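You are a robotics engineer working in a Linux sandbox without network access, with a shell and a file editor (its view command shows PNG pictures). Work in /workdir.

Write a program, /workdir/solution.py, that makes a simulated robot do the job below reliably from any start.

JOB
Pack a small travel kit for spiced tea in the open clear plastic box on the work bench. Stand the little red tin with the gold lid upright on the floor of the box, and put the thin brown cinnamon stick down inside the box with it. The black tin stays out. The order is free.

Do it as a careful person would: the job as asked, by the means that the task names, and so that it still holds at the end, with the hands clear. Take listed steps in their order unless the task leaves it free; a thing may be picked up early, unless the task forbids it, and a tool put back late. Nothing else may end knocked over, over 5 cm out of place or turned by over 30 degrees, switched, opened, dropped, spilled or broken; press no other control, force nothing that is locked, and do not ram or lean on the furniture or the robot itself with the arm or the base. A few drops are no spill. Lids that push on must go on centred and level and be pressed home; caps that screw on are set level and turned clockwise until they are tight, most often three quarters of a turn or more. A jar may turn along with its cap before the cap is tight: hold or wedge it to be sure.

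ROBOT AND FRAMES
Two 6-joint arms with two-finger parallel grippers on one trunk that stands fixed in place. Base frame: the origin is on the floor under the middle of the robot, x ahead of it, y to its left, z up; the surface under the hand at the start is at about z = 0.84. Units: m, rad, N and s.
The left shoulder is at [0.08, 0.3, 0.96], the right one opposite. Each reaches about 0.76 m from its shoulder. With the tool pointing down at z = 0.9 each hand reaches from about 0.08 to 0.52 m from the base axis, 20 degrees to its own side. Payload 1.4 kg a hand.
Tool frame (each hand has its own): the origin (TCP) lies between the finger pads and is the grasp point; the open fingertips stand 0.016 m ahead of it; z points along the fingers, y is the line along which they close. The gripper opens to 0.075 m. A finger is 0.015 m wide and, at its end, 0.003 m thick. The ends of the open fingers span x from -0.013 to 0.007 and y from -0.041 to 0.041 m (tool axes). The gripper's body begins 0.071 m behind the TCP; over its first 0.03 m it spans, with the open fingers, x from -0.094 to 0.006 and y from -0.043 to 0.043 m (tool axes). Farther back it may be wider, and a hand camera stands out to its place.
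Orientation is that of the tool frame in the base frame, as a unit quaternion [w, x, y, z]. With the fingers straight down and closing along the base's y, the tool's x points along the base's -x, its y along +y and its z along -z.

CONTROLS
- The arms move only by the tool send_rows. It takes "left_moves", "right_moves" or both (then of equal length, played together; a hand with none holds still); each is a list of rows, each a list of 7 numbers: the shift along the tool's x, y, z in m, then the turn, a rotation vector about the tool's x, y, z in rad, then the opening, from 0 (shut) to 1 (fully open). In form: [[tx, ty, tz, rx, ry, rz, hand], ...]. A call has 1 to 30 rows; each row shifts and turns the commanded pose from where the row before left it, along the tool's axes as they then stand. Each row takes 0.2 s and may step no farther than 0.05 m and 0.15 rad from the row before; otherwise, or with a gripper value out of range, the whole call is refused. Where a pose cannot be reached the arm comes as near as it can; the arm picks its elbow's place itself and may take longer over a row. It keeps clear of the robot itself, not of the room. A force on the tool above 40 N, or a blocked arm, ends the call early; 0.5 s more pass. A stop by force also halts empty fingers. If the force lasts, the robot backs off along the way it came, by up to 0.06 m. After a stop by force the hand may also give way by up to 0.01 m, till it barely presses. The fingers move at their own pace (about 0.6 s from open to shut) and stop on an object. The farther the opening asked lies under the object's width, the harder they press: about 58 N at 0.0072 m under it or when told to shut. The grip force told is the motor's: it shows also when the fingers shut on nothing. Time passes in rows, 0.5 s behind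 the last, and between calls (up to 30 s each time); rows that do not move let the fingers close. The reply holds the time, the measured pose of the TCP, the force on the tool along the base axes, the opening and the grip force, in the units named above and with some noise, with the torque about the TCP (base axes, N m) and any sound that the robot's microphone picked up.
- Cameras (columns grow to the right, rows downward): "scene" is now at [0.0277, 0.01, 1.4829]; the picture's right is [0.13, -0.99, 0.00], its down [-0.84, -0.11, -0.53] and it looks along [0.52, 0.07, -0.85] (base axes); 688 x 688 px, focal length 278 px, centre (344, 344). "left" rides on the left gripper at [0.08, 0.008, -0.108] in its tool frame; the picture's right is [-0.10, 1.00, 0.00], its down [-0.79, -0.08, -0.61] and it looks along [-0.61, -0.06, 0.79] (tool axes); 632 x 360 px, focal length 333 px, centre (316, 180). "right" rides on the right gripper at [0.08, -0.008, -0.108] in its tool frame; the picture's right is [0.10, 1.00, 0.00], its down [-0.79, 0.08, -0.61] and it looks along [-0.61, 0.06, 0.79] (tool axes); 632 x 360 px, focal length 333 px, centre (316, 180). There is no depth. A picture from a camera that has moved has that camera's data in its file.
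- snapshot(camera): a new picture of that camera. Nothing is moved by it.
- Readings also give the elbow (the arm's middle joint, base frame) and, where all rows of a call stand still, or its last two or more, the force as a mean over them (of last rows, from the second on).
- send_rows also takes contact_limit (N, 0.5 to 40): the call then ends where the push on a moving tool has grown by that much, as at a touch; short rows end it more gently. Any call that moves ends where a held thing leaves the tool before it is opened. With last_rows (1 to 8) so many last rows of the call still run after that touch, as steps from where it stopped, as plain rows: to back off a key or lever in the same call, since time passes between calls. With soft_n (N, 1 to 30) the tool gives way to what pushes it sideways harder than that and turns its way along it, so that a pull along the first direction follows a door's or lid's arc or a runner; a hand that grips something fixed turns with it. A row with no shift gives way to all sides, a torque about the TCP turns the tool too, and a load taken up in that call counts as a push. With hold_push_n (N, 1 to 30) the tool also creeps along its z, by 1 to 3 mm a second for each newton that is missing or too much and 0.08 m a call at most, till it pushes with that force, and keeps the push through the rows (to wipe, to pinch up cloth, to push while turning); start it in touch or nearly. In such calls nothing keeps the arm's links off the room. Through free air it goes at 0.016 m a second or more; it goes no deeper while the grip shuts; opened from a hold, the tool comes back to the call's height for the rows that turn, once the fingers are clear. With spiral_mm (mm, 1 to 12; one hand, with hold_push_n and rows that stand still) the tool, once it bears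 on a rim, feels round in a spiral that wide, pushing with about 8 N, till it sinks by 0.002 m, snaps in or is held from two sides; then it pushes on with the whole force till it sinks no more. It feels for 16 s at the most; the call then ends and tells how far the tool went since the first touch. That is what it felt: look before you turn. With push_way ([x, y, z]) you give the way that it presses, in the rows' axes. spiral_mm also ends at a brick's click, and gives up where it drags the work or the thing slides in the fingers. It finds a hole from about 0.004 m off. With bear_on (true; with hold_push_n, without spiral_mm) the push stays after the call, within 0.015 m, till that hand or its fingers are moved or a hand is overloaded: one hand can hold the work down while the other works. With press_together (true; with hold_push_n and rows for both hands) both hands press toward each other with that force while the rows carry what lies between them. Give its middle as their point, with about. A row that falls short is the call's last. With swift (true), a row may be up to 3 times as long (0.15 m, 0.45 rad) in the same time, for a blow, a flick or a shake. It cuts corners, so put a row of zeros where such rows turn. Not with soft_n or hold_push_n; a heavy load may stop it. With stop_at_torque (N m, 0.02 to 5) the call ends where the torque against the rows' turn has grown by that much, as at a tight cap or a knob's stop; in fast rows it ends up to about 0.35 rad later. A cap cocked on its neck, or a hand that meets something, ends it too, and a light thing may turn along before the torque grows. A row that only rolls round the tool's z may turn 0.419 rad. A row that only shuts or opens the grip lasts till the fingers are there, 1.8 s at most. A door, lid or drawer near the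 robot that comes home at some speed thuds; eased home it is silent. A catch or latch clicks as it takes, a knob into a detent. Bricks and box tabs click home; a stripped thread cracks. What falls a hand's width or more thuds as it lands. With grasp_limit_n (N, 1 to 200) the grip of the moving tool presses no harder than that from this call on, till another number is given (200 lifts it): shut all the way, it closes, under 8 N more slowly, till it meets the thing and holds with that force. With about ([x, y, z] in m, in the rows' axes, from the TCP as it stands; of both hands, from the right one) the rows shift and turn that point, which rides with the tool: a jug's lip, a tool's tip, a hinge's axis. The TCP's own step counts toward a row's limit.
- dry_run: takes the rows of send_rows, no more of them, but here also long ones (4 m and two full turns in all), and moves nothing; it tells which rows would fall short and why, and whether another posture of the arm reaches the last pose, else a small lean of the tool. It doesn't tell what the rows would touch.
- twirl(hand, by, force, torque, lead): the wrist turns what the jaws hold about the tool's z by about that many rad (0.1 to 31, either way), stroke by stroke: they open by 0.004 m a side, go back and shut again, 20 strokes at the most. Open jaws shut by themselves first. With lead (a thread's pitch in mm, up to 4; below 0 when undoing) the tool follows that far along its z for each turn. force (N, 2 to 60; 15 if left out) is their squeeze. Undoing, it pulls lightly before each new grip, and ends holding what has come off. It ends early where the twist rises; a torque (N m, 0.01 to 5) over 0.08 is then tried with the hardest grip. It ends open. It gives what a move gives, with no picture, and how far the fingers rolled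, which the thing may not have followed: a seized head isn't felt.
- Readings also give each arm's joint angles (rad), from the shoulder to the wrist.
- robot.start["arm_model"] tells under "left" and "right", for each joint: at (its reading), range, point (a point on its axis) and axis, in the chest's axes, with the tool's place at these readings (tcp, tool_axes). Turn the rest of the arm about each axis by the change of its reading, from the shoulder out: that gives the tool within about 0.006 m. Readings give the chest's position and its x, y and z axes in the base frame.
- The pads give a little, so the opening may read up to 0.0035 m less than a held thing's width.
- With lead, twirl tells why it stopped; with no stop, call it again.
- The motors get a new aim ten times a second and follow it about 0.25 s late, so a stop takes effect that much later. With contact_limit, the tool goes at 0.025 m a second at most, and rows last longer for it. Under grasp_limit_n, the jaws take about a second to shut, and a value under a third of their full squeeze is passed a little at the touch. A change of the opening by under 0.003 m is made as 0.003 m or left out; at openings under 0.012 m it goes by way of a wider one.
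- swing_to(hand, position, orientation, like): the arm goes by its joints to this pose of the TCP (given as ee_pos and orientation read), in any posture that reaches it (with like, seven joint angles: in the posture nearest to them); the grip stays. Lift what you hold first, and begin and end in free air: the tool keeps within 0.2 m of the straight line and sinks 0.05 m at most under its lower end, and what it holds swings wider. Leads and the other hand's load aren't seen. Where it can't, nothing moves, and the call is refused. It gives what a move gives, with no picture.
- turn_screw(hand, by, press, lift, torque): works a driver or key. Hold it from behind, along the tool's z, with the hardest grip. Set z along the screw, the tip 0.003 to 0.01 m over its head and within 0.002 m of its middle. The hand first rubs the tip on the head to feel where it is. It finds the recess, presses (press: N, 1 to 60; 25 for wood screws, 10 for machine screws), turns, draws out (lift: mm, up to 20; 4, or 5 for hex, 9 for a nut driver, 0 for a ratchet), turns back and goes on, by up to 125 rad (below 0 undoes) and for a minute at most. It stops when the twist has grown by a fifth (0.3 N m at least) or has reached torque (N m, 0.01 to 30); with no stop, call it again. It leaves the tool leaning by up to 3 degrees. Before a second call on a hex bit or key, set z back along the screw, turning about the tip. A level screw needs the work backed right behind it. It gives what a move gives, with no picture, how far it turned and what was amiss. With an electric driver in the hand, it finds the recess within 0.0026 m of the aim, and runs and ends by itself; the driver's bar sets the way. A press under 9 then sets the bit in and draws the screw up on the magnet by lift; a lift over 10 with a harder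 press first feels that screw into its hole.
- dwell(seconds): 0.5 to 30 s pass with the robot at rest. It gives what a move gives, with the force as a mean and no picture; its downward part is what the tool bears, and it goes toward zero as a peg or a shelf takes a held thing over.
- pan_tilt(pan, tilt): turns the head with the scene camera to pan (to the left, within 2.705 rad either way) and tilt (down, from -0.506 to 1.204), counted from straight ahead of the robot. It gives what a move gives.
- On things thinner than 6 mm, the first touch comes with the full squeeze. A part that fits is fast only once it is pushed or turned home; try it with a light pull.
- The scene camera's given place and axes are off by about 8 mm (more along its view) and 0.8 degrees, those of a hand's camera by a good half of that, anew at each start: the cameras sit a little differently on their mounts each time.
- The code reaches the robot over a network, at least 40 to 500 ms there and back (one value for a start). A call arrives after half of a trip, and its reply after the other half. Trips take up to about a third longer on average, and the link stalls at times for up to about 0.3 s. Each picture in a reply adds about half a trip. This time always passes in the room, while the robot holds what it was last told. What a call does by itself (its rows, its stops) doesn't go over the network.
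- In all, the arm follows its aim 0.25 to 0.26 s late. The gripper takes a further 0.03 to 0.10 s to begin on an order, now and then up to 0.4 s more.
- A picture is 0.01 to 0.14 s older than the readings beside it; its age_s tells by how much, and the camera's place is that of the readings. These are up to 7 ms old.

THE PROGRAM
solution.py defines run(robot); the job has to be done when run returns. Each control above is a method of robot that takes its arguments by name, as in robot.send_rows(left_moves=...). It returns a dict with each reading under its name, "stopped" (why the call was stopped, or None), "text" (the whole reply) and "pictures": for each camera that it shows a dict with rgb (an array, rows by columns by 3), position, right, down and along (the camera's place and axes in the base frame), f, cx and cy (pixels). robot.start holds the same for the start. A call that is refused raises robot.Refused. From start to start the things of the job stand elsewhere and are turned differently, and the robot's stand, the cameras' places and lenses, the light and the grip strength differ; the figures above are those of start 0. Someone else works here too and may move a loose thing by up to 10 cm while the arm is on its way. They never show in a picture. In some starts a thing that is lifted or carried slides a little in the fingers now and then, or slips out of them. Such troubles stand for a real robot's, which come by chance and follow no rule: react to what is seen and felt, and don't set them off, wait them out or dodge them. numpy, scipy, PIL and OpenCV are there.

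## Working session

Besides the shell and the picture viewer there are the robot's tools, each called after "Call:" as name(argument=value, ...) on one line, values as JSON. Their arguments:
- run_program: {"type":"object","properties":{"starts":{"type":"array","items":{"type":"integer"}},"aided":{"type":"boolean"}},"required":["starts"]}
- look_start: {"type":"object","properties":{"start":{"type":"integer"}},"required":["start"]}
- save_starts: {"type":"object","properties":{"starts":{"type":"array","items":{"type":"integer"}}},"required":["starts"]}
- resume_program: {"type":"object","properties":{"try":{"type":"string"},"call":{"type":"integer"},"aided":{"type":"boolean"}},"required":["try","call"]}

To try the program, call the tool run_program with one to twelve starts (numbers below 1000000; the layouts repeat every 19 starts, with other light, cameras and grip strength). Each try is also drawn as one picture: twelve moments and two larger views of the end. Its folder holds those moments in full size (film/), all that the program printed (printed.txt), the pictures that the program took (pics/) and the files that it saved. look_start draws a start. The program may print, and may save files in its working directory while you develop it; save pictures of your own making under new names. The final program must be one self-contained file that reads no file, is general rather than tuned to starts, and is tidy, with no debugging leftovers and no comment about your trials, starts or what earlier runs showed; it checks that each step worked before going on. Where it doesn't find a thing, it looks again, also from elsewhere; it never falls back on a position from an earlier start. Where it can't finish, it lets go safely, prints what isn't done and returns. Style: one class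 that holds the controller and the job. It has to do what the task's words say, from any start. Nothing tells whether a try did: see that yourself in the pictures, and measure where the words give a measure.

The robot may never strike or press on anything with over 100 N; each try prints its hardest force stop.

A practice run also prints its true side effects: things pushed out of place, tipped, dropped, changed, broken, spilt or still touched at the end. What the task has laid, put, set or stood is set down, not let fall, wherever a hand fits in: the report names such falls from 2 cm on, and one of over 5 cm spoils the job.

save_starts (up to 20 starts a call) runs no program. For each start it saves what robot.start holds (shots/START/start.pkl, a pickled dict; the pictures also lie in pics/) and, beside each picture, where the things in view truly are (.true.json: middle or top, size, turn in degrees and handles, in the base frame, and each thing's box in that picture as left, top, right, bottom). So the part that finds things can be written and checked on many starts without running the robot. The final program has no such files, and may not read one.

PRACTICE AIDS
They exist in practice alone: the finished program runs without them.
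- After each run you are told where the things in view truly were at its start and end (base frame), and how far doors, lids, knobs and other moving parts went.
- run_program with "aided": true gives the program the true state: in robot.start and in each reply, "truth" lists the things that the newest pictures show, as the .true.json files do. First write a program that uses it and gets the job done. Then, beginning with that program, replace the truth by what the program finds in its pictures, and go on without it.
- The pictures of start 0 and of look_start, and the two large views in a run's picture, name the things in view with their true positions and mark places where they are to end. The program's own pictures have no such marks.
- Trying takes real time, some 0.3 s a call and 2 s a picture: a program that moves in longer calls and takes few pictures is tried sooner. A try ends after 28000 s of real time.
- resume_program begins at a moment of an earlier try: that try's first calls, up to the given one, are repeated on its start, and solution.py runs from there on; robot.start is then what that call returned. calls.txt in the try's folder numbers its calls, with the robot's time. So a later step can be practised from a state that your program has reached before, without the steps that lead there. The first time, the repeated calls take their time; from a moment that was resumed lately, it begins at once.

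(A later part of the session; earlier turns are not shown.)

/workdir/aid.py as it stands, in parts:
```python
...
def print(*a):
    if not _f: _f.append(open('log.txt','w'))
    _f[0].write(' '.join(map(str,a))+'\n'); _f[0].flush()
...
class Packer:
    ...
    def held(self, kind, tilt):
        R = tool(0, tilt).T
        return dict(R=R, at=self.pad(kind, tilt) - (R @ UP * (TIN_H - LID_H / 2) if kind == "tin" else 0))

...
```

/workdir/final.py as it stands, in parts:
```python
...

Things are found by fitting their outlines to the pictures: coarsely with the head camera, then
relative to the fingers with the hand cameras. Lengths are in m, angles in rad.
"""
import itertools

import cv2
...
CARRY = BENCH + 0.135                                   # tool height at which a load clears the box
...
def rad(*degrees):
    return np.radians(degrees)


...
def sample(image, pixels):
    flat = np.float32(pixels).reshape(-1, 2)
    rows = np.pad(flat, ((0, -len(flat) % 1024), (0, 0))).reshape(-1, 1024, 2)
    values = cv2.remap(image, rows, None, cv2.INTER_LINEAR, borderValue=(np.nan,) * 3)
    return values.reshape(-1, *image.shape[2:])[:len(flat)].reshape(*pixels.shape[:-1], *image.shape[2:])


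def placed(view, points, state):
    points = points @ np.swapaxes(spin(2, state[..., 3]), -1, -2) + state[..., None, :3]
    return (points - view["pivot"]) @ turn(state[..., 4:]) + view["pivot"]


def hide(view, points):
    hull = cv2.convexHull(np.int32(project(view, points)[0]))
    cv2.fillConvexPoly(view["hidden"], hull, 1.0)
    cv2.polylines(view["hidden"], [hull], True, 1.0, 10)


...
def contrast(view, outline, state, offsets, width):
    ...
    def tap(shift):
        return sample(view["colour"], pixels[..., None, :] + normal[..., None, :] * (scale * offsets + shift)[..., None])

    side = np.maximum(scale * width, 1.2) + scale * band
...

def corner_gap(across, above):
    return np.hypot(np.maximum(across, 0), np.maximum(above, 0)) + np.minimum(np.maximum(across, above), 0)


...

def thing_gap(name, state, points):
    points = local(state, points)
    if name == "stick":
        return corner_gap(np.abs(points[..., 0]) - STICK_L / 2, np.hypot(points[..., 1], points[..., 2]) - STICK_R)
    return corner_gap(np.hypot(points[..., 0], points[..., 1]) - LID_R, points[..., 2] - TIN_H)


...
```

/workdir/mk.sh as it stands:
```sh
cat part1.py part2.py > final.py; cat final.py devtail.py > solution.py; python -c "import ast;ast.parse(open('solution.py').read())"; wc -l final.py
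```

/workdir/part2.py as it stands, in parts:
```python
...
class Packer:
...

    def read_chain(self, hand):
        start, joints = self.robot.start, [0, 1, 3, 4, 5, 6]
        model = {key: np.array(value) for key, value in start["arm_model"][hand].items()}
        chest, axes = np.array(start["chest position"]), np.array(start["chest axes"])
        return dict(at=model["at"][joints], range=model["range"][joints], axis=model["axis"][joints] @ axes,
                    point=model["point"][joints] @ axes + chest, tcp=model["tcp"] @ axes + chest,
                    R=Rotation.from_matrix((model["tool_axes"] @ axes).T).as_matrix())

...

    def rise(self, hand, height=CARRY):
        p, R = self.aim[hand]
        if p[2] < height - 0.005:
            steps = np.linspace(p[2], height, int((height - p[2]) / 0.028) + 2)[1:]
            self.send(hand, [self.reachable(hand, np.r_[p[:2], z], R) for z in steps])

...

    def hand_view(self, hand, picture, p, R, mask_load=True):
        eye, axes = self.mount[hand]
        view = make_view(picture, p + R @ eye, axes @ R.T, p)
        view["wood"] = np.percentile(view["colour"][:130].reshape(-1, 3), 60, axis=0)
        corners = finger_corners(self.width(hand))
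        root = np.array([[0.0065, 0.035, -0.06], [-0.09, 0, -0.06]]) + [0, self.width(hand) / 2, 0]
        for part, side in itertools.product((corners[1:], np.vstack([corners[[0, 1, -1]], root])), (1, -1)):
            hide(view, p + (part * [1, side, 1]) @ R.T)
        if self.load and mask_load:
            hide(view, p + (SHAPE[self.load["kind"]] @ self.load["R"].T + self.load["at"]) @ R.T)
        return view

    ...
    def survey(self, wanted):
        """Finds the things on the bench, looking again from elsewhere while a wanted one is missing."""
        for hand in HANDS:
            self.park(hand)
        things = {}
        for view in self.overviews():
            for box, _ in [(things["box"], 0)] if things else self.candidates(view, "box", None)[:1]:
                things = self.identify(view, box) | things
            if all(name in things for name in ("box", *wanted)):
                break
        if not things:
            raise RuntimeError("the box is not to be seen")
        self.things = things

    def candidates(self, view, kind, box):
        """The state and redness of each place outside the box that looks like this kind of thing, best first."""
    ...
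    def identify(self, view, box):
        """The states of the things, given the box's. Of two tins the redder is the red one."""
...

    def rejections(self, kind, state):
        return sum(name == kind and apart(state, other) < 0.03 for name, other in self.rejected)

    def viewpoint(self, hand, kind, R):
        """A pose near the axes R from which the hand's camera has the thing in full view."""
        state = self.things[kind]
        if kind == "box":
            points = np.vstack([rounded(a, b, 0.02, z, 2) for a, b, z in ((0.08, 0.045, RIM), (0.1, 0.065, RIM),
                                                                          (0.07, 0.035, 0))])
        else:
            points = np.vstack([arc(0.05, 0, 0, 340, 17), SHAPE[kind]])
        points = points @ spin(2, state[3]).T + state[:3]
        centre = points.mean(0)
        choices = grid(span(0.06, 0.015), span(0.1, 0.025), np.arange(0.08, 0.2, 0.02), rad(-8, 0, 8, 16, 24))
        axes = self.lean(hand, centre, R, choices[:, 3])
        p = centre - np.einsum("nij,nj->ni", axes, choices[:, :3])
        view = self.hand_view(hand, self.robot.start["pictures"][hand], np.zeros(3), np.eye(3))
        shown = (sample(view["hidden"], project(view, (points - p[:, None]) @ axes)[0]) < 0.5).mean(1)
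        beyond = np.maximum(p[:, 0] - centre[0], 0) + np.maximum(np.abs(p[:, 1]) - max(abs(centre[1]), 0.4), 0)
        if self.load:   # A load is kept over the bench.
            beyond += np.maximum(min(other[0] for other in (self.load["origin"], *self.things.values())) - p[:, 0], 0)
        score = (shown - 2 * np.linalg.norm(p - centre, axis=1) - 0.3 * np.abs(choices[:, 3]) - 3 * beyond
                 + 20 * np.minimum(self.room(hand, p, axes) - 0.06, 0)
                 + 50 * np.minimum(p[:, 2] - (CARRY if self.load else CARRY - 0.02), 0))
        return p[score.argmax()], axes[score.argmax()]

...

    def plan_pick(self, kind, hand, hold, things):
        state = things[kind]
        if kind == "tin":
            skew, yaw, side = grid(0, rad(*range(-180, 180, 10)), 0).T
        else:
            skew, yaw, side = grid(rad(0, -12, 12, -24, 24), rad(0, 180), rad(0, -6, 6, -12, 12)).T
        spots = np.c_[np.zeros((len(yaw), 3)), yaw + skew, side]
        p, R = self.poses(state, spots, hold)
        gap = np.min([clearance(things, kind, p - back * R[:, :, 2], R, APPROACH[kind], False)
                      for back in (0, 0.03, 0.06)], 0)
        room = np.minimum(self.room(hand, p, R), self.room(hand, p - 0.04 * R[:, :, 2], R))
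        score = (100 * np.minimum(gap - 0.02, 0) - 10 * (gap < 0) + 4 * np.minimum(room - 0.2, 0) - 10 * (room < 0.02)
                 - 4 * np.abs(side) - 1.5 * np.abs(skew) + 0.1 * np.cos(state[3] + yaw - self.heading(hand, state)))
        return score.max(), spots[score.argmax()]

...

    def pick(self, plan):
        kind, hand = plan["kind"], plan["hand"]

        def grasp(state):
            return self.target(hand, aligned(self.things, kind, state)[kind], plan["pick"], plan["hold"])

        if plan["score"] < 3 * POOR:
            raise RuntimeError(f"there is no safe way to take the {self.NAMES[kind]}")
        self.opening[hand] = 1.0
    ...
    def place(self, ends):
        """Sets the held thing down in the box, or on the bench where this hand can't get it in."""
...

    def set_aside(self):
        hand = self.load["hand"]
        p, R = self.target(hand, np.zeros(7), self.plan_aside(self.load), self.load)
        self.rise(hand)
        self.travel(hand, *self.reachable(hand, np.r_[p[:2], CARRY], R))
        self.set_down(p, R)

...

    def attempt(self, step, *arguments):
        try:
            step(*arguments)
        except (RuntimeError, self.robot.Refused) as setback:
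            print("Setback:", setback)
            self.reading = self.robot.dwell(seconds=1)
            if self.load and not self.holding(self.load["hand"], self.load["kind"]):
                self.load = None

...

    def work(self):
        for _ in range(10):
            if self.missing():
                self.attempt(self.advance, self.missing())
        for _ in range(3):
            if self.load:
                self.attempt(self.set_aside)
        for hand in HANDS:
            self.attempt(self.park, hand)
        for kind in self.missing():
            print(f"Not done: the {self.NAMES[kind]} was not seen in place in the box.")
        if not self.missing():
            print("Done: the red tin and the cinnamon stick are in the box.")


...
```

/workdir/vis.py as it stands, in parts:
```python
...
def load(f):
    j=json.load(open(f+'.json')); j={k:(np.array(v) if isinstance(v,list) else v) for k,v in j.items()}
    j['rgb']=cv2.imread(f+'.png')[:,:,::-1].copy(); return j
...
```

```bash
cd /workdir && python - <<'E'
s=open('part1.py').read()
old='''        return sample(view["colour"], pixels[..., None, :] + normal[..., None, :] * (scale * offsets + shift)[..., None])
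'''
new='''        outward = scale * offsets + shift
        return sample(view["colour"], pixels[..., None, :] + normal[..., None, :] * outward[..., None])
'''
assert old in s; s=s.replace(old,new)
old='''Things are found by fitting their outlines to the pictures: coarsely with the head camera, then
relative to the fingers with the hand cameras. Lengths are in m, angles in rad.
'''
new='''Things are found by fitting their outlines to the pictures: coarsely with the head camera, then
relative to the fingers with the hand cameras. The tin is stood at one end of the box and the stick
laid at the other; each is lowered till it rests, let go, and then looked for in the box.
Lengths are in m, angles in rad.
'''
assert old in s; s=s.replace(old,new)
for head,doc in {'def corner_gap(across, above):':'Signed distance from a solid, given how far a point lies beyond its side and its top.',
  'def thing_gap(name, state, points):':'How far the points keep from a tin or the stick.',
  'def hide(view, points):':'Masks what the points\' hull covers in the view.',
  'def placed(view, points, state):':'A thing\'s points where the view, with its pose error, would show them.'}.items():
    assert head in s; s=s.replace(head+'\n',head+'\n    """'+doc+'"""\n')
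open('part1.py','w').write(s)
s=open('part2.py').read()
for head,doc in {'def read_chain(self, hand):':'The arm\'s six moving joints, in the base frame.',
  'def hand_view(self, hand, picture, p, R, mask_load=True):':'The view of a hand\'s camera with the tool at this pose, with the fingers and their load masked.',
  'def plan_pick(self, kind, hand, hold, things):':'The best way for this hand to come at the thing: its score and its spot in the thing\'s frame.',
  'def pick(self, plan):':'Closes in on the thing, correcting the aim from each new view, takes it and lifts it.',
  'def attempt(self, step, *arguments):':'Runs a step; after a setback, notes whether the load is still held.',
  'def work(self):':'Goes on till both things were seen in the box or the attempts are spent; ends with empty hands.',
  'def set_aside(self):':'Sets the held thing down on the bench.',
  'def rise(self, hand, height=CARRY):':'Goes straight up to this height, unless the tool is there already.',
  'def rejections(self, kind, state):':'How often a hand camera has failed to bear out such a thing at about this place.'}.items():
    assert head in s,head; s=s.replace(head+'\n',head+'\n        """'+doc+'"""\n')
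s=s.replace("""        if self.load:   # A load is kept over the bench.
            beyond += np.maximum(min(other[0] for other in (self.load["origin"], *self.things.values())) - p[:, 0], 0)
""","""        if self.load:
            # A load is kept over the bench, which reaches at least as near as anything that stood on it.
            nearest = min(other[0] for other in (self.load["origin"], *self.things.values()))
            beyond += np.maximum(nearest - p[:, 0], 0)
""")
s=s.replace("""            for box, _ in [(things["box"], 0)] if things else self.candidates(view, "box", None)[:1]:
                things = self.identify(view, box) | things
""","""            boxes = [things["box"]] if things else [state for state, _ in self.candidates(view, "box", None)]
            if boxes:
                things = self.identify(view, boxes[0]) | things
""")
open('part2.py','w').write(s)
E
sh mk.sh; awk 'length>120{print FILENAME": "FNR": "length}' final.py; tail -c 200 part1.py | cat -A | tail -4; cat inject.py >> solution.py; cp final.py final_v3.py
```

```text
957 final.py
             for part in (fingers, body)]$
    return np.concatenate(gaps, 1).min(1)$
$
$
```

Call:
run_program(starts=[5,13,0], aided=true)

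```text
start 5: the program ran to its end; ended at 228 s after 134 calls; force stops 0; side effects: none; picture: runs/017_start5/film.png
truly, at the start (base frame, m): rooibos tea caddy middle [0.481, -0.15, 0.861], turned 90.0 degrees; food box top [0.5, 0.014, 0.844], turned -168.0 degrees; cinnamon stick middle [0.385, 0.123, 0.846], turned -157.0 degrees; food box middle [0.5, 0.014, 0.87], turned -168.0 degrees; lid middle [0.481, -0.26, 0.88], turned 90.0 degrees; black tea caddy middle [0.481, -0.26, 0.861], turned 90.0 degrees; lid middle [0.481, -0.15, 0.88], turned 90.0 degrees; garlic clove middle [0.66, -0.515, 0.847], turned 90.0 degrees; granite mortar middle [0.73, -0.4, 0.878], turned -90.0 degrees; coffee bean jar middle [0.73, 0.4, 0.89], turned -90.0 degrees; pestle middle [0.75, -0.285, 0.912], turned 90.0 degrees; soda flask middle [0.75, 0.315, 0.93], turned -90.0 degrees; coffee mill crank middle [0.58, 0.598, 0.996], turned to -0.0 degrees (shut 0.0, open 360.0); air release button middle [0.75, -0.14, 0.944], slid to -0.0 (shut 0.0, open 0.003); vacuum canister lid middle [0.746, -0.1, 0.934], turned to -0.0 degrees (shut 0.0, open 100.0); vacuum canister middle [0.75, -0.1, 0.883], turned -90.0 degrees
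truly, at the end (base frame, m): rooibos tea caddy middle [0.539, 0.023, 0.865], turned 134.0 degrees; food box top [0.507, 0.01, 0.844], turned -166.0 degrees; cinnamon stick middle [0.481, -0.003, 0.85], turned -93.0 degrees; food box middle [0.507, 0.01, 0.87], turned -166.0 degrees; lid middle [0.481, -0.26, 0.88], turned 90.0 degrees; coffee mill crank middle [0.58, 0.598, 0.996], turned to -0.0 degrees (shut 0.0, open 360.0); black tea caddy middle [0.481, -0.26, 0.861], turned 90.0 degrees
truly, parts that move: coffee mill crank turns from 0 (shut) to 360 (open) degrees: -0 at the start, -0 to -0 on the way, -0 at the end; air release button slides from 0 (shut) to 3 (open) mm: -0 at the start, -0 to -0 on the way, -0 at the end; vacuum canister lid turns from 0 (shut) to 100 (open) degrees: -0 at the start, -0 to -0 on the way, -0 at the end; vacuum canister pump slides from 0 (shut) to 40 (open) mm: -0 at the start, -0 to -0 on the way, -0 at the end; soda sealing head turns from 0 (shut) to 80 (open) degrees: 0.2 at the start, 0.2 to 0.2 on the way, 0.2 at the end
Done: the red tin and the cinnamon stick are in the box.

start 13: the program ran to its end; ended at 232 s after 142 calls; force stops 0; side effects: none; picture: runs/017_start13/film.png
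truly, at the start (base frame, m): rooibos tea caddy middle [0.54, 0.096, 0.861], turned 90.0 degrees; food box top [0.548, 0.279, 0.844], turned -142.0 degrees; cinnamon stick middle [0.468, 0.481, 0.846], turned -79.0 degrees; food box middle [0.548, 0.279, 0.87], turned -142.0 degrees; lid middle [0.54, 0.096, 0.88], turned 90.0 degrees; lid middle [0.54, -0.014, 0.88], turned 90.0 degrees; black tea caddy middle [0.54, -0.014, 0.861], turned 90.0 degrees; granite mortar middle [0.73, -0.35, 0.878], turned -90.0 degrees; pestle middle [0.75, -0.235, 0.912], turned 90.0 degrees; soda flask middle [0.75, 0.365, 0.93], turned -90.0 degrees; sauce dish middle [0.66, 0.55, 0.854], turned 90.0 degrees; coffee bean jar middle [0.73, 0.45, 0.89], turned -90.0 degrees; coffee mill crank middle [0.58, 0.648, 0.996], turned to -0.0 degrees (shut 0.0, open 360.0); soda siphon stand middle [0.768, 0.23, 0.995], turned -90.0 degrees; vacuum canister lid middle [0.746, -0.05, 0.934], turned to -0.0 degrees (shut 0.0, open 100.0); vacuum canister middle [0.75, -0.05, 0.883], turned -90.0 degrees
truly, at the end (base frame, m): rooibos tea caddy middle [0.576, 0.293, 0.865], turned 72.0 degrees; food box top [0.548, 0.279, 0.844], turned -141.0 degrees; cinnamon stick middle [0.524, 0.264, 0.85], turned -34.0 degrees; food box middle [0.548, 0.279, 0.87], turned -141.0 degrees; coffee mill crank middle [0.58, 0.648, 0.996], turned to -0.0 degrees (shut 0.0, open 360.0)
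truly, parts that move: coffee mill crank turns from 0 (shut) to 360 (open) degrees: -0 at the start, -0 to -0 on the way, -0 at the end; vacuum canister lid turns from 0 (shut) to 100 (open) degrees: -0 at the start, -0 to -0 on the way, -0 at the end; soda sealing head turns from 0 (shut) to 80 (open) degrees: 0.2 at the start, 0.2 to 0.2 on the way, 0.2 at the end; vacuum canister pump slides from 0 (shut) to 40 (open) mm: -0 at the start, -0 to -0 on the way, -0 at the end; air release button slides from 0 (shut) to 3 (open) mm: -0 at the start, -0 to -0 on the way, -0 at the end
Setback: this tin is not the red one
Done: the red tin and the cinnamon stick are in the box.

start 0: the program ran to its end; ended at 364 s after 203 calls; force stops 0; side effects: none; picture: runs/017_start0/film.png
truly, at the start (base frame, m): rooibos tea caddy middle [0.59, 0.011, 0.861], turned 90.0 degrees; food box middle [0.588, 0.211, 0.87], turned -52.0 degrees; lid middle [0.59, -0.099, 0.88], turned 90.0 degrees; black tea caddy middle [0.59, -0.099, 0.861], turned 90.0 degrees; lid middle [0.59, 0.011, 0.88], turned 90.0 degrees; coffee mill crank middle [0.63, 0.598, 0.996], turned to -0.0 degrees (shut 0.0, open 360.0); granite mortar middle [0.78, -0.4, 0.878], turned -90.0 degrees; coffee bean jar middle [0.78, 0.4, 0.89], turned -90.0 degrees; pestle middle [0.8, -0.285, 0.912], turned 90.0 degrees; soda flask middle [0.8, 0.315, 0.93], turned -90.0 degrees
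truly, at the end (base frame, m): rooibos tea caddy middle [0.614, 0.186, 0.865], turned 97.0 degrees; food box top [0.589, 0.209, 0.844], turned -52.0 degrees; cinnamon stick middle [0.569, 0.229, 0.85], turned -160.0 degrees; food box middle [0.589, 0.209, 0.87], turned -52.0 degrees; coffee mill crank middle [0.63, 0.598, 0.996], turned to -0.0 degrees (shut 0.0, open 360.0)
truly, parts that move: coffee mill crank turns from 0 (shut) to 360 (open) degrees: -0 at the start, -0 to -0 on the way, -0 at the end; vacuum canister lid turns from 0 (shut) to 100 (open) degrees: -0 at the start, -0 to -0 on the way, -0 at the end; soda sealing head turns from 0 (shut) to 80 (open) degrees: 0.2 at the start, 0.2 to 0.2 on the way, 0.2 at the end; vacuum canister pump slides from 0 (shut) to 40 (open) mm: -0 at the start, -0 to -0 on the way, -0 at the end; air release button slides from 0 (shut) to 3 (open) mm: -0 at the start, -0 to -0 on the way, -0 at the end
Done: the red tin and the cinnamon stick are in the box.
```

```bash
cd /workdir && cat part1.py part2.py > final.py && cp final.py solution.py && wc -l solution.py && grep -n "truth\|open(\|pickle\|_inject\|DEV" solution.py; python -c "import solution; print('imports ok')"; tail -25 solution.py
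```

```text
957 solution.py
imports ok
            self.reading = self.robot.dwell(seconds=1)
            if self.load and not self.holding(self.load["hand"], self.load["kind"]):
                self.load = None

    def missing(self):
        return [kind for kind in GOODS if kind not in self.done]

    def work(self):
        """Goes on till both things were seen in the box or the attempts are spent; ends with empty hands."""
        for _ in range(10):
            if self.missing():
                self.attempt(self.advance, self.missing())
        for _ in range(3):
            if self.load:
                self.attempt(self.set_aside)
        for hand in HANDS:
            self.attempt(self.park, hand)
        for kind in self.missing():
            print(f"Not done: the {self.NAMES[kind]} was not seen in place in the box.")
        if not self.missing():
            print("Done: the red tin and the cinnamon stick are in the box.")


def run(robot):
    Packer(robot).work()
```

Call:
run_program(starts=[1000,1001,1002,1003,1004,1005,1006,1007,1008,1009])

```text
start 1000: the program ran to its end; ended at 150 s after 111 calls; force stops 0; side effects: none; picture: runs/018_start1000/film.png
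truly, at the start (base frame, m): rooibos tea caddy middle [0.54, -0.255, 0.861], turned 90.0 degrees; food box top [0.485, -0.092, 0.844], turned -21.0 degrees; cinnamon stick middle [0.535, 0.022, 0.846], turned -105.0 degrees; food box middle [0.485, -0.092, 0.87], turned -21.0 degrees; lid middle [0.54, -0.255, 0.88], turned 90.0 degrees; black tea caddy middle [0.54, -0.365, 0.861], turned 90.0 degrees; granite mortar middle [0.73, -0.35, 0.878], turned -90.0 degrees; pestle middle [0.75, -0.235, 0.912], turned 90.0 degrees; soda flask middle [0.75, 0.365, 0.93], turned -90.0 degrees; sauce dish middle [0.66, 0.55, 0.854], turned 90.0 degrees; coffee bean jar middle [0.73, 0.45, 0.89], turned -90.0 degrees; coffee mill crank middle [0.58, 0.648, 0.996], turned to -0.0 degrees (shut 0.0, open 360.0); soda siphon stand middle [0.768, 0.23, 0.995], turned -90.0 degrees; vacuum canister lid middle [0.746, -0.05, 0.934], turned to -0.0 degrees (shut 0.0, open 100.0); vacuum canister middle [0.75, -0.05, 0.883], turned -90.0 degrees; vacuum canister pump middle [0.75, -0.05, 1.008], slid to -0.0 (shut 0.0, open 0.04)
truly, at the end (base frame, m): rooibos tea caddy middle [0.511, -0.097, 0.865], turned 147.0 degrees; food box top [0.481, -0.09, 0.844], turned -21.0 degrees; cinnamon stick middle [0.449, -0.083, 0.85], turned -128.0 degrees; food box middle [0.481, -0.09, 0.87], turned -21.0 degrees; lid middle [0.54, -0.365, 0.88], turned 90.0 degrees; black tea caddy middle [0.54, -0.365, 0.861], turned 90.0 degrees; coffee mill crank middle [0.58, 0.648, 0.996], turned to -0.0 degrees (shut 0.0, open 360.0)
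truly, parts that move: coffee mill crank turns from 0 (shut) to 360 (open) degrees: -0 at the start, -0 to -0 on the way, -0 at the end; vacuum canister lid turns from 0 (shut) to 100 (open) degrees: -0 at the start, -0 to -0 on the way, -0 at the end; vacuum canister pump slides from 0 (shut) to 40 (open) mm: -0 at the start, -0 to -0 on the way, -0 at the end; soda sealing head turns from 0 (shut) to 80 (open) degrees: 0.2 at the start, 0.2 to 0.2 on the way, 0.2 at the end; air release button slides from 0 (shut) to 3 (open) mm: -0 at the start, -0 to -0 on the way, -0 at the end
Done: the red tin and the cinnamon stick are in the box.

start 1001: the program ran to its end; ended at 154 s after 102 calls; force stops 0; side effects: none; picture: runs/018_start1001/film.png
truly, at the start (base frame, m): rooibos tea caddy middle [0.54, 0.096, 0.861], turned 90.0 degrees; cinnamon stick middle [0.468, 0.481, 0.846], turned -79.0 degrees; food box middle [0.548, 0.279, 0.87], turned -142.0 degrees; lid middle [0.54, 0.096, 0.88], turned 90.0 degrees; lid middle [0.54, -0.014, 0.88], turned 90.0 degrees; black tea caddy middle [0.54, -0.014, 0.861], turned 90.0 degrees; granite mortar middle [0.73, -0.35, 0.878], turned -90.0 degrees; pestle middle [0.75, -0.235, 0.912], turned 90.0 degrees; soda flask middle [0.75, 0.365, 0.93], turned -90.0 degrees; sauce dish middle [0.66, 0.55, 0.854], turned 90.0 degrees; coffee bean jar middle [0.73, 0.45, 0.89], turned -90.0 degrees; coffee mill crank middle [0.58, 0.648, 0.996], turned to -0.0 degrees (shut 0.0, open 360.0); soda siphon stand middle [0.768, 0.23, 0.995], turned -90.0 degrees; vacuum canister lid middle [0.746, -0.05, 0.934], turned to -0.0 degrees (shut 0.0, open 100.0); vacuum canister middle [0.75, -0.05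, 0.883], turned -90.0 degrees; vacuum canister pump middle [0.75, -0.05, 1.008], slid to -0.0 (shut 0.0, open 0.04)
truly, at the end (base frame, m): rooibos tea caddy middle [0.574, 0.295, 0.865], turned 66.0 degrees; food box top [0.548, 0.279, 0.844], turned -141.0 degrees; cinnamon stick middle [0.523, 0.263, 0.85], turned -34.0 degrees; food box middle [0.548, 0.279, 0.87], turned -141.0 degrees; coffee mill crank middle [0.58, 0.648, 0.996], turned to -0.0 degrees (shut 0.0, open 360.0)
truly, parts that move: coffee mill crank turns from 0 (shut) to 360 (open) degrees: -0 at the start, -0 to -0 on the way, -0 at the end; vacuum canister lid turns from 0 (shut) to 100 (open) degrees: -0 at the start, -0 to -0 on the way, -0 at the end; vacuum canister pump slides from 0 (shut) to 40 (open) mm: -0 at the start, -0 to -0 on the way, -0 at the end; soda sealing head turns from 0 (shut) to 80 (open) degrees: 0.2 at the start, 0.2 to 0.2 on the way, 0.2 at the end; air release button slides from 0 (shut) to 3 (open) mm: -0 at the start, -0 to -0 on the way, -0 at the end
Done: the red tin and the cinnamon stick are in the box.

start 1002: the program ran to its end; ended at 143 s after 100 calls; force stops 0; side effects: none; picture: runs/018_start1002/film.png
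truly, at the start (base frame, m): rooibos tea caddy middle [0.499, -0.15, 0.861], turned 90.0 degrees; food box top [0.461, 0.046, 0.844], turned 178.0 degrees; cinnamon stick middle [0.403, 0.172, 0.846], turned -20.0 degrees; food box middle [0.461, 0.046, 0.87], turned 178.0 degrees; lid middle [0.499, -0.26, 0.88], turned 90.0 degrees; black tea caddy middle [0.499, -0.26, 0.861], turned 90.0 degrees; lid middle [0.499, -0.15, 0.88], turned 90.0 degrees; sauce dish middle [0.66, 0.5, 0.854], turned 90.0 degrees; coffee bean jar middle [0.73, 0.4, 0.89], turned -90.0 degrees; granite mortar middle [0.73, -0.4, 0.878], turned -90.0 degrees; soda flask middle [0.75, 0.315, 0.93], turned -90.0 degrees; pestle middle [0.75, -0.285, 0.912], turned 90.0 degrees; coffee mill crank middle [0.58, 0.598, 0.996], turned to -0.0 degrees (shut 0.0, open 360.0); air release button middle [0.75, -0.14, 0.944], slid to -0.0 (shut 0.0, open 0.003); vacuum canister lid middle [0.746, -0.1, 0.934], turned to -0.0 degrees (shut 0.0, open 100.0); vacuum canister middle [0.75, -0.1, 0.883], turned -90.0 degrees
truly, at the end (base frame, m): rooibos tea caddy middle [0.499, 0.05, 0.865], turned 139.0 degrees; food box top [0.465, 0.046, 0.844], turned 178.0 degrees; cinnamon stick middle [0.437, 0.041, 0.85], turned 70.0 degrees; food box middle [0.465, 0.046, 0.87], turned 178.0 degrees; coffee mill crank middle [0.58, 0.598, 0.996], turned to -0.0 degrees (shut 0.0, open 360.0); lid middle [0.499, -0.26, 0.88], turned 90.0 degrees; black tea caddy middle [0.499, -0.26, 0.861], turned 90.0 degrees
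truly, parts that move: coffee mill crank turns from 0 (shut) to 360 (open) degrees: -0 at the start, -0 to -0 on the way, -0 at the end; air release button slides from 0 (shut) to 3 (open) mm: -0 at the start, -0 to -0 on the way, -0 at the end; vacuum canister lid turns from 0 (shut) to 100 (open) degrees: -0 at the start, -0 to -0 on the way, -0 at the end; vacuum canister pump slides from 0 (shut) to 40 (open) mm: -0 at the start, -0 to -0 on the way, -0 at the end; soda sealing head turns from 0 (shut) to 80 (open) degrees: 0.2 at the start, 0.2 to 0.2 on the way, 0.2 at the end
Done: the red tin and the cinnamon stick are in the box.

start 1003: the program ran to its end; ended at 167 s after 109 calls; force stops 0; side effects: none; picture: runs/018_start1003/film.png
truly, at the start (base frame, m): rooibos tea caddy middle [0.49, -0.319, 0.861], turned 90.0 degrees; food box top [0.519, -0.215, 0.844], turned -6.0 degrees; cinnamon stick middle [0.517, -0.082, 0.846], turned 71.0 degrees; food box middle [0.519, -0.215, 0.87], turned -6.0 degrees; sauce dish middle [0.61, 0.5, 0.854], turned 90.0 degrees; coffee bean jar middle [0.68, 0.4, 0.89], turned -90.0 degrees; soda flask middle [0.7, 0.315, 0.93], turned -90.0 degrees; lid middle [0.49, -0.429, 0.88], turned 90.0 degrees; black tea caddy middle [0.49, -0.429, 0.861], turned 90.0 degrees; lid middle [0.49, -0.319, 0.88], turned 90.0 degrees; soda siphon stand middle [0.718, 0.18, 0.995], turned -90.0 degrees; soda sealing head middle [0.696, 0.18, 1.179], turned to 0.2 degrees (shut 0.0, open 80.0)
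truly, at the end (base frame, m): rooibos tea caddy middle [0.554, -0.215, 0.865], turned 114.0 degrees; food box top [0.52, -0.215, 0.844], turned -6.0 degrees; cinnamon stick middle [0.492, -0.217, 0.85], turned 66.0 degrees; food box middle [0.52, -0.215, 0.87], turned -6.0 degrees; lid middle [0.49, -0.429, 0.88], turned 90.0 degrees; black tea caddy middle [0.49, -0.429, 0.861], turned 90.0 degrees; coffee mill crank middle [0.53, 0.598, 0.996], turned to -0.0 degrees (shut 0.0, open 360.0); garlic clove middle [0.61, -0.515, 0.847], turned 90.0 degrees
truly, parts that move: soda sealing head turns from 0 (shut) to 80 (open) degrees: 0.2 at the start, 0.2 to 0.2 on the way, 0.2 at the end; coffee mill crank turns from 0 (shut) to 360 (open) degrees: -0 at the start, -0 to -0 on the way, -0 at the end; nutcracker ram slides from -2 (shut) to 38 (open) mm: 0 at the start, 0 to 0 on the way, 0 at the end; vacuum canister lid turns from 0 (shut) to 100 (open) degrees: -0 at the start, -0 to -0 on the way, -0 at the end; vacuum canister pump slides from 0 (shut) to 40 (open) mm: -0 at the start, -0 to -0 on the way, -0 at the end; air release button slides from 0 (shut) to 3 (open) mm: -0 at the start, -0 to -0 on the way, -0 at the end
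Done: the red tin and the cinnamon stick are in the box.

start 1004: the program ran to its end; ended at 177 s after 110 calls; force stops 0; side effects: none; picture: runs/018_start1004/film.png
truly, at the start (base frame, m): rooibos tea caddy middle [0.384, -0.15, 0.861], turned 90.0 degrees; food box top [0.45, 0.101, 0.844], turned -146.0 degrees; cinnamon stick middle [0.39, 0.258, 0.846], turned 4.0 degrees; food box middle [0.45, 0.101, 0.87], turned -146.0 degrees; lid middle [0.384, -0.26, 0.88], turned 90.0 degrees; black tea caddy middle [0.384, -0.26, 0.861], turned 90.0 degrees; lid middle [0.384, -0.15, 0.88], turned 90.0 degrees; sauce dish middle [0.61, 0.5, 0.854], turned 90.0 degrees; soda flask middle [0.7, 0.315, 0.93], turned -90.0 degrees; coffee mill crank middle [0.53, 0.598, 0.996], turned to -0.0 degrees (shut 0.0, open 360.0); soda siphon stand middle [0.718, 0.18, 0.995], turned -90.0 degrees; granite mortar middle [0.68, -0.4, 0.878], turned -90.0 degrees; pestle middle [0.7, -0.285, 0.912], turned 90.0 degrees; soda sealing head middle [0.696, 0.18, 1.179], turned to 0.2 degrees (shut 0.0, open 80.0); garlic clove middle [0.69, -0.507, 0.847], turned 150.0 degrees; vacuum canister lid middle [0.696, -0.1, 0.934], turned to -0.0 degrees (shut 0.0, open 100.0)
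truly, at the end (base frame, m): rooibos tea caddy middle [0.497, 0.138, 0.865], turned 68.0 degrees; cinnamon stick middle [0.541, 0.178, 0.85], turned 104.0 degrees; food box middle [0.522, 0.158, 0.87], turned -148.0 degrees; coffee mill crank middle [0.53, 0.598, 0.996], turned to -0.0 degrees (shut 0.0, open 360.0); lid middle [0.384, -0.26, 0.88], turned 90.0 degrees; black tea caddy middle [0.384, -0.26, 0.861], turned 90.0 degrees; sauce dish middle [0.61, 0.5, 0.854], turned 90.0 degrees
truly, parts that move: coffee mill crank turns from 0 (shut) to 360 (open) degrees: -0 at the start, -0 to -0 on the way, -0 at the end; soda sealing head turns from 0 (shut) to 80 (open) degrees: 0.2 at the start, 0.2 to 0.2 on the way, 0.2 at the end; vacuum canister lid turns from 0 (shut) to 100 (open) degrees: -0 at the start, -0 to -0 on the way, -0 at the end; vacuum canister pump slides from 0 (shut) to 40 (open) mm: -0 at the start, -0 to -0 on the way, -0 at the end; air release button slides from 0 (shut) to 3 (open) mm: -0 at the start, -0 to -0 on the way, -0 at the end
Setback: the box is not where it was seen
Done: the red tin and the cinnamon stick are in the box.

start 1005: the program ran to its end; ended at 175 s after 109 calls; force stops 0; side effects: none; picture: runs/018_start1005/film.png
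truly, at the start (base frame, m): rooibos tea caddy middle [0.49, -0.282, 0.861], turned 90.0 degrees; food box top [0.495, -0.076, 0.844], turned -94.0 degrees; cinnamon stick middle [0.474, 0.094, 0.846], turned 52.0 degrees; food box middle [0.495, -0.076, 0.87], turned -94.0 degrees; lid middle [0.49, -0.392, 0.88], turned 90.0 degrees; black tea caddy middle [0.49, -0.392, 0.861], turned 90.0 degrees; sauce dish middle [0.61, 0.5, 0.854], turned 90.0 degrees; coffee bean jar middle [0.68, 0.4, 0.89], turned -90.0 degrees; soda flask middle [0.7, 0.315, 0.93], turned -90.0 degrees; garlic clove middle [0.61, -0.515, 0.847], turned 90.0 degrees; coffee mill crank middle [0.53, 0.598, 0.996], turned to -0.0 degrees (shut 0.0, open 360.0); lid middle [0.49, -0.282, 0.88], turned 90.0 degrees; soda siphon stand middle [0.718, 0.18, 0.995], turned -90.0 degrees; nutcracker ram middle [0.69, -0.65, 0.973], slid to 0.0 (shut -0.002, open 0.038); granite mortar middle [0.68, -0.4, 0.878], turned -90.0 degrees; soda sealing head middle [0.696, 0.18, 1.179], turned to 0.2 degrees (shut 0.0, open 80.0)
truly, at the end (base frame, m): rooibos tea caddy middle [0.497, -0.11, 0.865], turned 79.0 degrees; food box top [0.494, -0.076, 0.844], turned -93.0 degrees; cinnamon stick middle [0.501, -0.048, 0.85], turned 24.0 degrees; food box middle [0.494, -0.076, 0.87], turned -93.0 degrees; lid middle [0.49, -0.392, 0.88], turned 90.0 degrees; coffee mill crank middle [0.53, 0.598, 0.996], turned to -0.0 degrees (shut 0.0, open 360.0); black tea caddy middle [0.49, -0.392, 0.861], turned 90.0 degrees; garlic clove middle [0.61, -0.515, 0.847], turned 90.0 degrees; sauce dish middle [0.61, 0.5, 0.854], turned 90.0 degrees
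truly, parts that move: coffee mill crank turns from 0 (shut) to 360 (open) degrees: -0 at the start, -0 to -0 on the way, -0 at the end; nutcracker ram slides from -2 (shut) to 38 (open) mm: 0 at the start, 0 to 0 on the way, 0 at the end; soda sealing head turns from 0 (shut) to 80 (open) degrees: 0.2 at the start, 0.2 to 0.2 on the way, 0.2 at the end; vacuum canister lid turns from 0 (shut) to 100 (open) degrees: -0 at the start, -0 to -0 on the way, -0 at the end; vacuum canister pump slides from 0 (shut) to 40 (open) mm: -0 at the start, -0 to -0 on the way, -0 at the end; air release button slides from 0 (shut) to 3 (open) mm: -0 at the start, -0 to -0 on the way, -0 at the end
Done: the red tin and the cinnamon stick are in the box.

start 1006: the program ran to its end; ended at 143 s after 106 calls; force stops 0; side effects: none; picture: runs/018_start1006/film.png
truly, at the start (base frame, m): rooibos tea caddy middle [0.54, -0.155, 0.861], turned 90.0 degrees; food box top [0.52, -0.008, 0.844], turned -172.0 degrees; cinnamon stick middle [0.489, 0.104, 0.846], turned 131.0 degrees; food box middle [0.52, -0.008, 0.87], turned -172.0 degrees; lid middle [0.54, -0.265, 0.88], turned 90.0 degrees; black tea caddy middle [0.54, -0.265, 0.861], turned 90.0 degrees; lid middle [0.54, -0.155, 0.88], turned 90.0 degrees; granite mortar middle [0.73, -0.35, 0.878], turned -90.0 degrees; soda flask middle [0.75, 0.365, 0.93], turned -90.0 degrees; pestle middle [0.75, -0.235, 0.912], turned 90.0 degrees; sauce dish middle [0.66, 0.55, 0.854], turned 90.0 degrees; coffee bean jar middle [0.73, 0.45, 0.89], turned -90.0 degrees; coffee mill crank middle [0.58, 0.648, 0.996], turned to -0.0 degrees (shut 0.0, open 360.0); soda siphon stand middle [0.768,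 0.23, 0.995], turned -90.0 degrees; vacuum canister lid middle [0.746, -0.05, 0.934], turned to -0.0 degrees (shut 0.0, open 100.0); vacuum canister middle [0.75, -0.05, 0.883], turned -90.0 degrees
truly, at the end (base frame, m): rooibos tea caddy middle [0.558, 0.002, 0.865], turned 144.0 degrees; food box top [0.525, -0.01, 0.844], turned -171.0 degrees; cinnamon stick middle [0.499, -0.019, 0.85], turned 82.0 degrees; food box middle [0.525, -0.01, 0.87], turned -171.0 degrees; coffee mill crank middle [0.58, 0.648, 0.996], turned to -0.0 degrees (shut 0.0, open 360.0); lid middle [0.54, -0.265, 0.88], turned 90.0 degrees
truly, parts that move: coffee mill crank turns from 0 (shut) to 360 (open) degrees: -0 at the start, -0 to -0 on the way, -0 at the end; vacuum canister lid turns from 0 (shut) to 100 (open) degrees: -0 at the start, -0 to -0 on the way, -0 at the end; soda sealing head turns from 0 (shut) to 80 (open) degrees: 0.2 at the start, 0.2 to 0.2 on the way, 0.2 at the end; vacuum canister pump slides from 0 (shut) to 40 (open) mm: -0 at the start, -0 to -0 on the way, -0 at the end; air release button slides from 0 (shut) to 3 (open) mm: -0 at the start, -0 to -0 on the way, -0 at the end
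Done: the red tin and the cinnamon stick are in the box.

start 1007: the program ran to its end; ended at 145 s after 104 calls; force stops 0; side effects: none; picture: runs/018_start1007/film.png
truly, at the start (base frame, m): rooibos tea caddy middle [0.59, 0.011, 0.861], turned 90.0 degrees; cinnamon stick middle [0.45, 0.368, 0.846], turned -60.0 degrees; food box middle [0.588, 0.211, 0.87], turned -52.0 degrees; lid middle [0.59, -0.099, 0.88], turned 90.0 degrees; black tea caddy middle [0.59, -0.099, 0.861], turned 90.0 degrees; lid middle [0.59, 0.011, 0.88], turned 90.0 degrees; coffee mill crank middle [0.63, 0.598, 0.996], turned to -0.0 degrees (shut 0.0, open 360.0); coffee bean jar middle [0.78, 0.4, 0.89], turned -90.0 degrees; granite mortar middle [0.78, -0.4, 0.878], turned -90.0 degrees; pestle middle [0.8, -0.285, 0.912], turned 90.0 degrees; soda flask middle [0.8, 0.315, 0.93], turned -90.0 degrees; vacuum canister lid middle [0.796, -0.1, 0.934], turned to -0.0 degrees (shut 0.0, open 100.0); vacuum canister middle [0.8, -0.1, 0.883], turned -90.0 degrees
truly, at the end (base frame, m): rooibos tea caddy middle [0.612, 0.192, 0.865], turned 138.0 degrees; food box top [0.589, 0.208, 0.844], turned -53.0 degrees; cinnamon stick middle [0.568, 0.229, 0.85], turned -161.0 degrees; food box middle [0.589, 0.208, 0.87], turned -53.0 degrees; coffee mill crank middle [0.63, 0.598, 0.996], turned to -0.0 degrees (shut 0.0, open 360.0)
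truly, parts that move: coffee mill crank turns from 0 (shut) to 360 (open) degrees: -0 at the start, -0 to -0 on the way, -0 at the end; vacuum canister lid turns from 0 (shut) to 100 (open) degrees: -0 at the start, -0 to -0 on the way, -0 at the end; vacuum canister pump slides from 0 (shut) to 40 (open) mm: -0 at the start, -0 to -0 on the way, -0 at the end; soda sealing head turns from 0 (shut) to 80 (open) degrees: 0.2 at the start, 0.2 to 0.2 on the way, 0.2 at the end; air release button slides from 0 (shut) to 3 (open) mm: -0 at the start, -0 to -0 on the way, -0 at the end
Done: the red tin and the cinnamon stick are in the box.

start 1008: the program ran to its end; ended at 186 s after 118 calls; force stops 0; side effects: none; picture: runs/018_start1008/film.png
truly, at the start (base frame, m): rooibos tea caddy middle [0.59, -0.067, 0.861], turned 90.0 degrees; food box top [0.471, 0.033, 0.844], turned -77.0 degrees; cinnamon stick middle [0.531, 0.181, 0.846], turned -3.0 degrees; food box middle [0.471, 0.033, 0.87], turned -77.0 degrees; lid middle [0.59, -0.177, 0.88], turned 90.0 degrees; black tea caddy middle [0.59, -0.177, 0.861], turned 90.0 degrees; lid middle [0.59, -0.067, 0.88], turned 90.0 degrees; granite mortar middle [0.78, -0.35, 0.878], turned -90.0 degrees; sauce dish middle [0.71, 0.55, 0.854], turned 90.0 degrees; soda flask middle [0.8, 0.365, 0.93], turned -90.0 degrees; pestle middle [0.8, -0.235, 0.912], turned 90.0 degrees; coffee bean jar middle [0.78, 0.45, 0.89], turned -90.0 degrees; coffee mill crank middle [0.63, 0.648, 0.996], turned to -0.0 degrees (shut 0.0, open 360.0)
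truly, at the end (base frame, m): rooibos tea caddy middle [0.482, 0.0, 0.865], turned 75.0 degrees; food box top [0.471, 0.033, 0.844], turned -77.0 degrees; cinnamon stick middle [0.46, 0.061, 0.85], turned -4.0 degrees; food box middle [0.471, 0.033, 0.87], turned -77.0 degrees
truly, parts that move: coffee mill crank turns from 0 (shut) to 360 (open) degrees: -0 at the start, -0 to -0 on the way, -0 at the end; vacuum canister lid turns from 0 (shut) to 100 (open) degrees: -0 at the start, -0 to -0 on the way, -0 at the end; vacuum canister pump slides from 0 (shut) to 40 (open) mm: -0 at the start, -0 to -0 on the way, -0 at the end; air release button slides from 0 (shut) to 3 (open) mm: -0 at the start, -0 to -0 on the way, -0 at the end; soda sealing head turns from 0 (shut) to 80 (open) degrees: 0.2 at the start, 0.2 to 0.2 on the way, 0.2 at the end
Done: the red tin and the cinnamon stick are in the box.

start 1009: the program ran to its end; ended at 143 s after 104 calls; force stops 0; side effects: none; picture: runs/018_start1009/film.png
truly, at the start (base frame, m): rooibos tea caddy middle [0.54, -0.326, 0.861], turned 90.0 degrees; food box top [0.449, -0.195, 0.844], turned -77.0 degrees; cinnamon stick middle [0.572, -0.09, 0.846], turned 61.0 degrees; food box middle [0.449, -0.195, 0.87], turned -77.0 degrees; lid middle [0.54, -0.326, 0.88], turned 90.0 degrees; sauce dish middle [0.66, 0.5, 0.854], turned 90.0 degrees; coffee bean jar middle [0.73, 0.4, 0.89], turned -90.0 degrees; soda flask middle [0.75, 0.315, 0.93], turned -90.0 degrees; soda siphon stand middle [0.768, 0.18, 0.995], turned -90.0 degrees; granite mortar middle [0.73, -0.4, 0.878], turned -90.0 degrees; pestle middle [0.75, -0.285, 0.912], turned 90.0 degrees
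truly, at the end (base frame, m): rooibos tea caddy middle [0.464, -0.226, 0.865], turned 103.0 degrees; food box top [0.449, -0.195, 0.844], turned -77.0 degrees; cinnamon stick middle [0.441, -0.166, 0.85], turned 175.0 degrees; food box middle [0.449, -0.195, 0.87], turned -77.0 degrees; lid middle [0.54, -0.436, 0.88], turned 90.0 degrees; black tea caddy middle [0.54, -0.436, 0.861], turned 90.0 degrees; lid middle [0.464, -0.226, 0.884], turned 103.0 degrees; coffee mill crank middle [0.58, 0.598, 0.996], turned to -0.0 degrees (shut 0.0, open 360.0)
truly, parts that move: soda sealing head turns from 0 (shut) to 80 (open) degrees: 0.2 at the start, 0.2 to 0.2 on the way, 0.2 at the end; coffee mill crank turns from 0 (shut) to 360 (open) degrees: -0 at the start, -0 to -0 on the way, -0 at the end; vacuum canister lid turns from 0 (shut) to 100 (open) degrees: -0 at the start, -0 to -0 on the way, -0 at the end; vacuum canister pump slides from 0 (shut) to 40 (open) mm: -0 at the start, -0 to -0 on the way, -0 at the end; nutcracker ram slides from -2 (shut) to 38 (open) mm: 0 at the start, 0 to 0 on the way, 0 at the end; air release button slides from 0 (shut) to 3 (open) mm: -0 at the start, -0 to -0 on the way, -0 at the end
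Done: the red tin and the cinnamon stick are in the box.
```

View /workdir/runs/018_start1004/film.png

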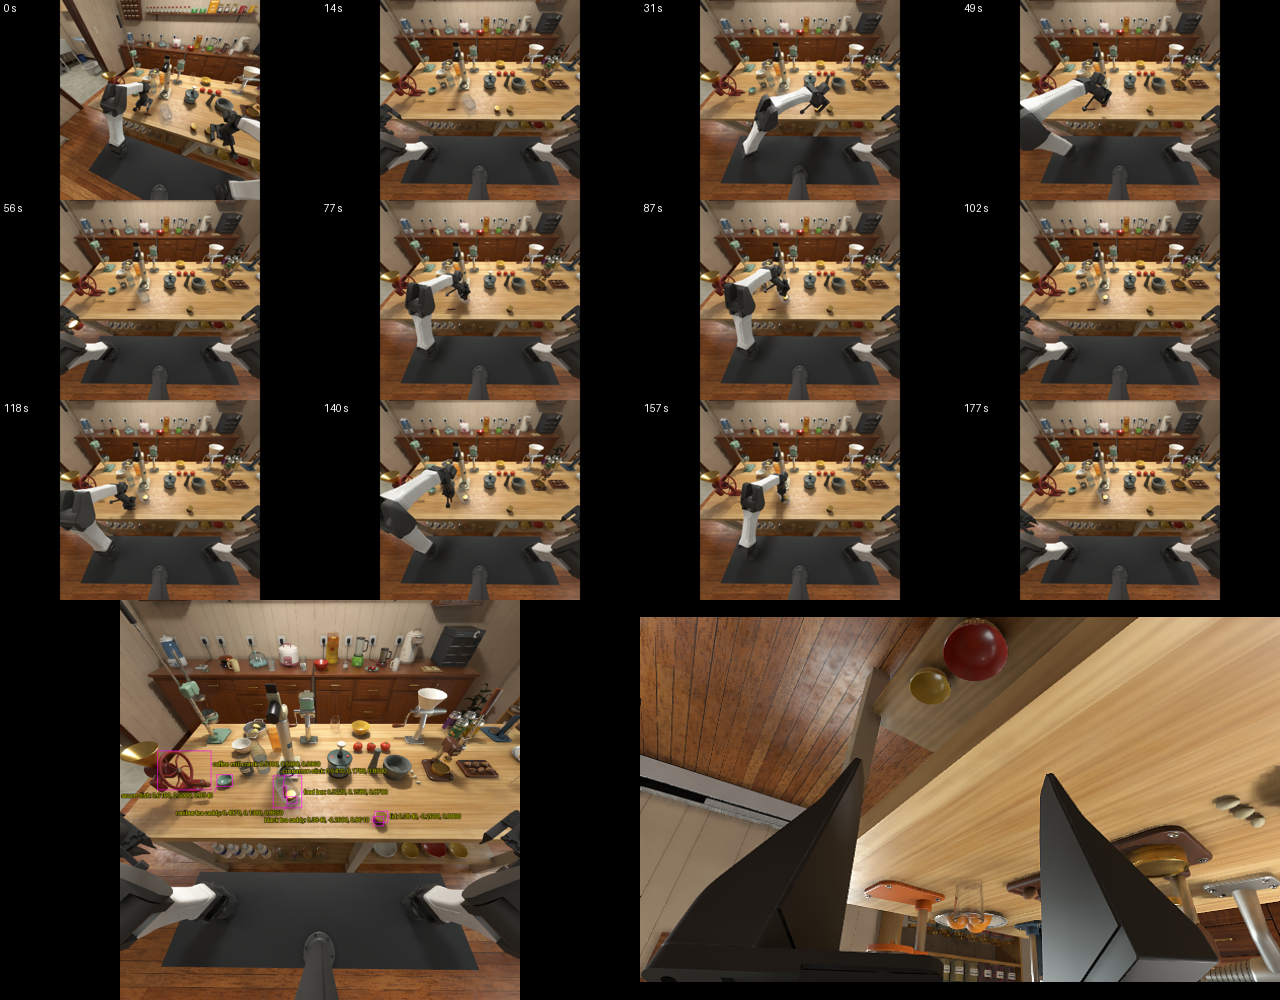

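```bash
cd /workdir && cmp final.py solution.py && echo same; ls runs/018_start1004 runs/018_start1004/film runs/018_start1004/pics; head -45 runs/018_start1004/calls.txt | cut -c1-110
```

```text
same
runs/018_start1004:
calls.txt
film
film.png
pics
printed.txt
solution.py

runs/018_start1004/film:
00_0s.png
01_14s.png
02_31s.png
03_49s.png
04_56s.png
05_77s.png
06_87s.png
07_102s.png
08_118s.png
09_140s.png
10_157s.png
11_177s.png

runs/018_start1004/pics:
000_left.json
000_left.png
000_right.json
000_right.png
000_scene.json
000_scene.png
008_scene.json
008_scene.png
012_left.json
012_left.png
016_left.json
016_left.png
022_left.json
022_left.png
025_left.json
025_left.png
030_left.json
030_left.png
036_scene.json
036_scene.png
040_left.json
040_left.png
043_left.json
043_left.png
066_left.json
066_left.png
073_scene.json
073_scene.png
076_left.json
076_left.png
078_left.json
078_left.png
083_left.json
083_left.png
098_left.json
098_left.png
103_left.json
103_left.png
106_left.json
106_left.png
130_left.json
130_left.png
1 1.5 s send_rows
2 6.1 s send_rows
3 7.6 s send_rows
4 12.2 s send_rows
5 13.6 s pan_tilt
6 13.7 s snapshot
7 24.3 s send_rows
8 28.8 s send_rows
9 28.9 s snapshot
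10 30.5 s send_rows
11 31.6 s send_rows
12 31.7 s snapshot
13 32.8 s send_rows
14 34.3 s send_rows
15 35.4 s send_rows
16 36.4 s send_rows
17 36.6 s snapshot
18 39.0 s send_rows
19 39.8 s send_rows
20 40.0 s snapshot
21 41.1 s send_rows
22 42.2 s send_rows
23 46.6 s send_rows
24 46.8 s snapshot
25 48.8 s dwell
26 55.1 s send_rows
27 56.2 s pan_tilt
28 56.4 s snapshot
29 65.9 s send_rows
30 67.0 s send_rows
31 67.2 s snapshot
32 69.6 s send_rows
33 70.9 s send_rows
34 71.0 s snapshot
35 72.4 s send_rows
36 73.4 s send_rows
37 74.5 s send_rows
38 75.8 s send_rows
39 76.6 s send_rows
40 77.4 s send_rows
41 78.3 s send_rows
42 79.1 s send_rows
43 80.0 s send_rows
44 80.9 s send_rows
45 81.7 s send_rows
```

```bash
cd /workdir && cat > endviews.py <<'E'
import sys,glob,cv2,numpy as np
fs=[sorted(glob.glob(d+'/pics/*_left.png')+glob.glob(d+'/pics/*_right.png'))[-1] for d in sorted(glob.glob(sys.argv[1]))]+sys.argv[2:]
ims=[]
for f in fs:
    im=cv2.resize(cv2.imread(f)[::-1,::-1],None,fx=0.66,fy=0.66,interpolation=cv2.INTER_AREA)
    cv2.putText(im,f.split('/')[1][4:]+' '+f.split('/')[-1][:-4],(3,14),0,0.5,(255,255,0),1); ims.append(im)
while len(ims)%3: ims.append(np.zeros_like(ims[0]))
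cv2.imwrite('v/a.png',np.vstack([np.hstack(ims[i:i+3]) for i in range(0,len(ims),3)]))
E
python endviews.py 'runs/018*' runs/018_start1004/pics/012_left.png runs/018_start1004/pics/030_left.png
```

```text
(no output)
```

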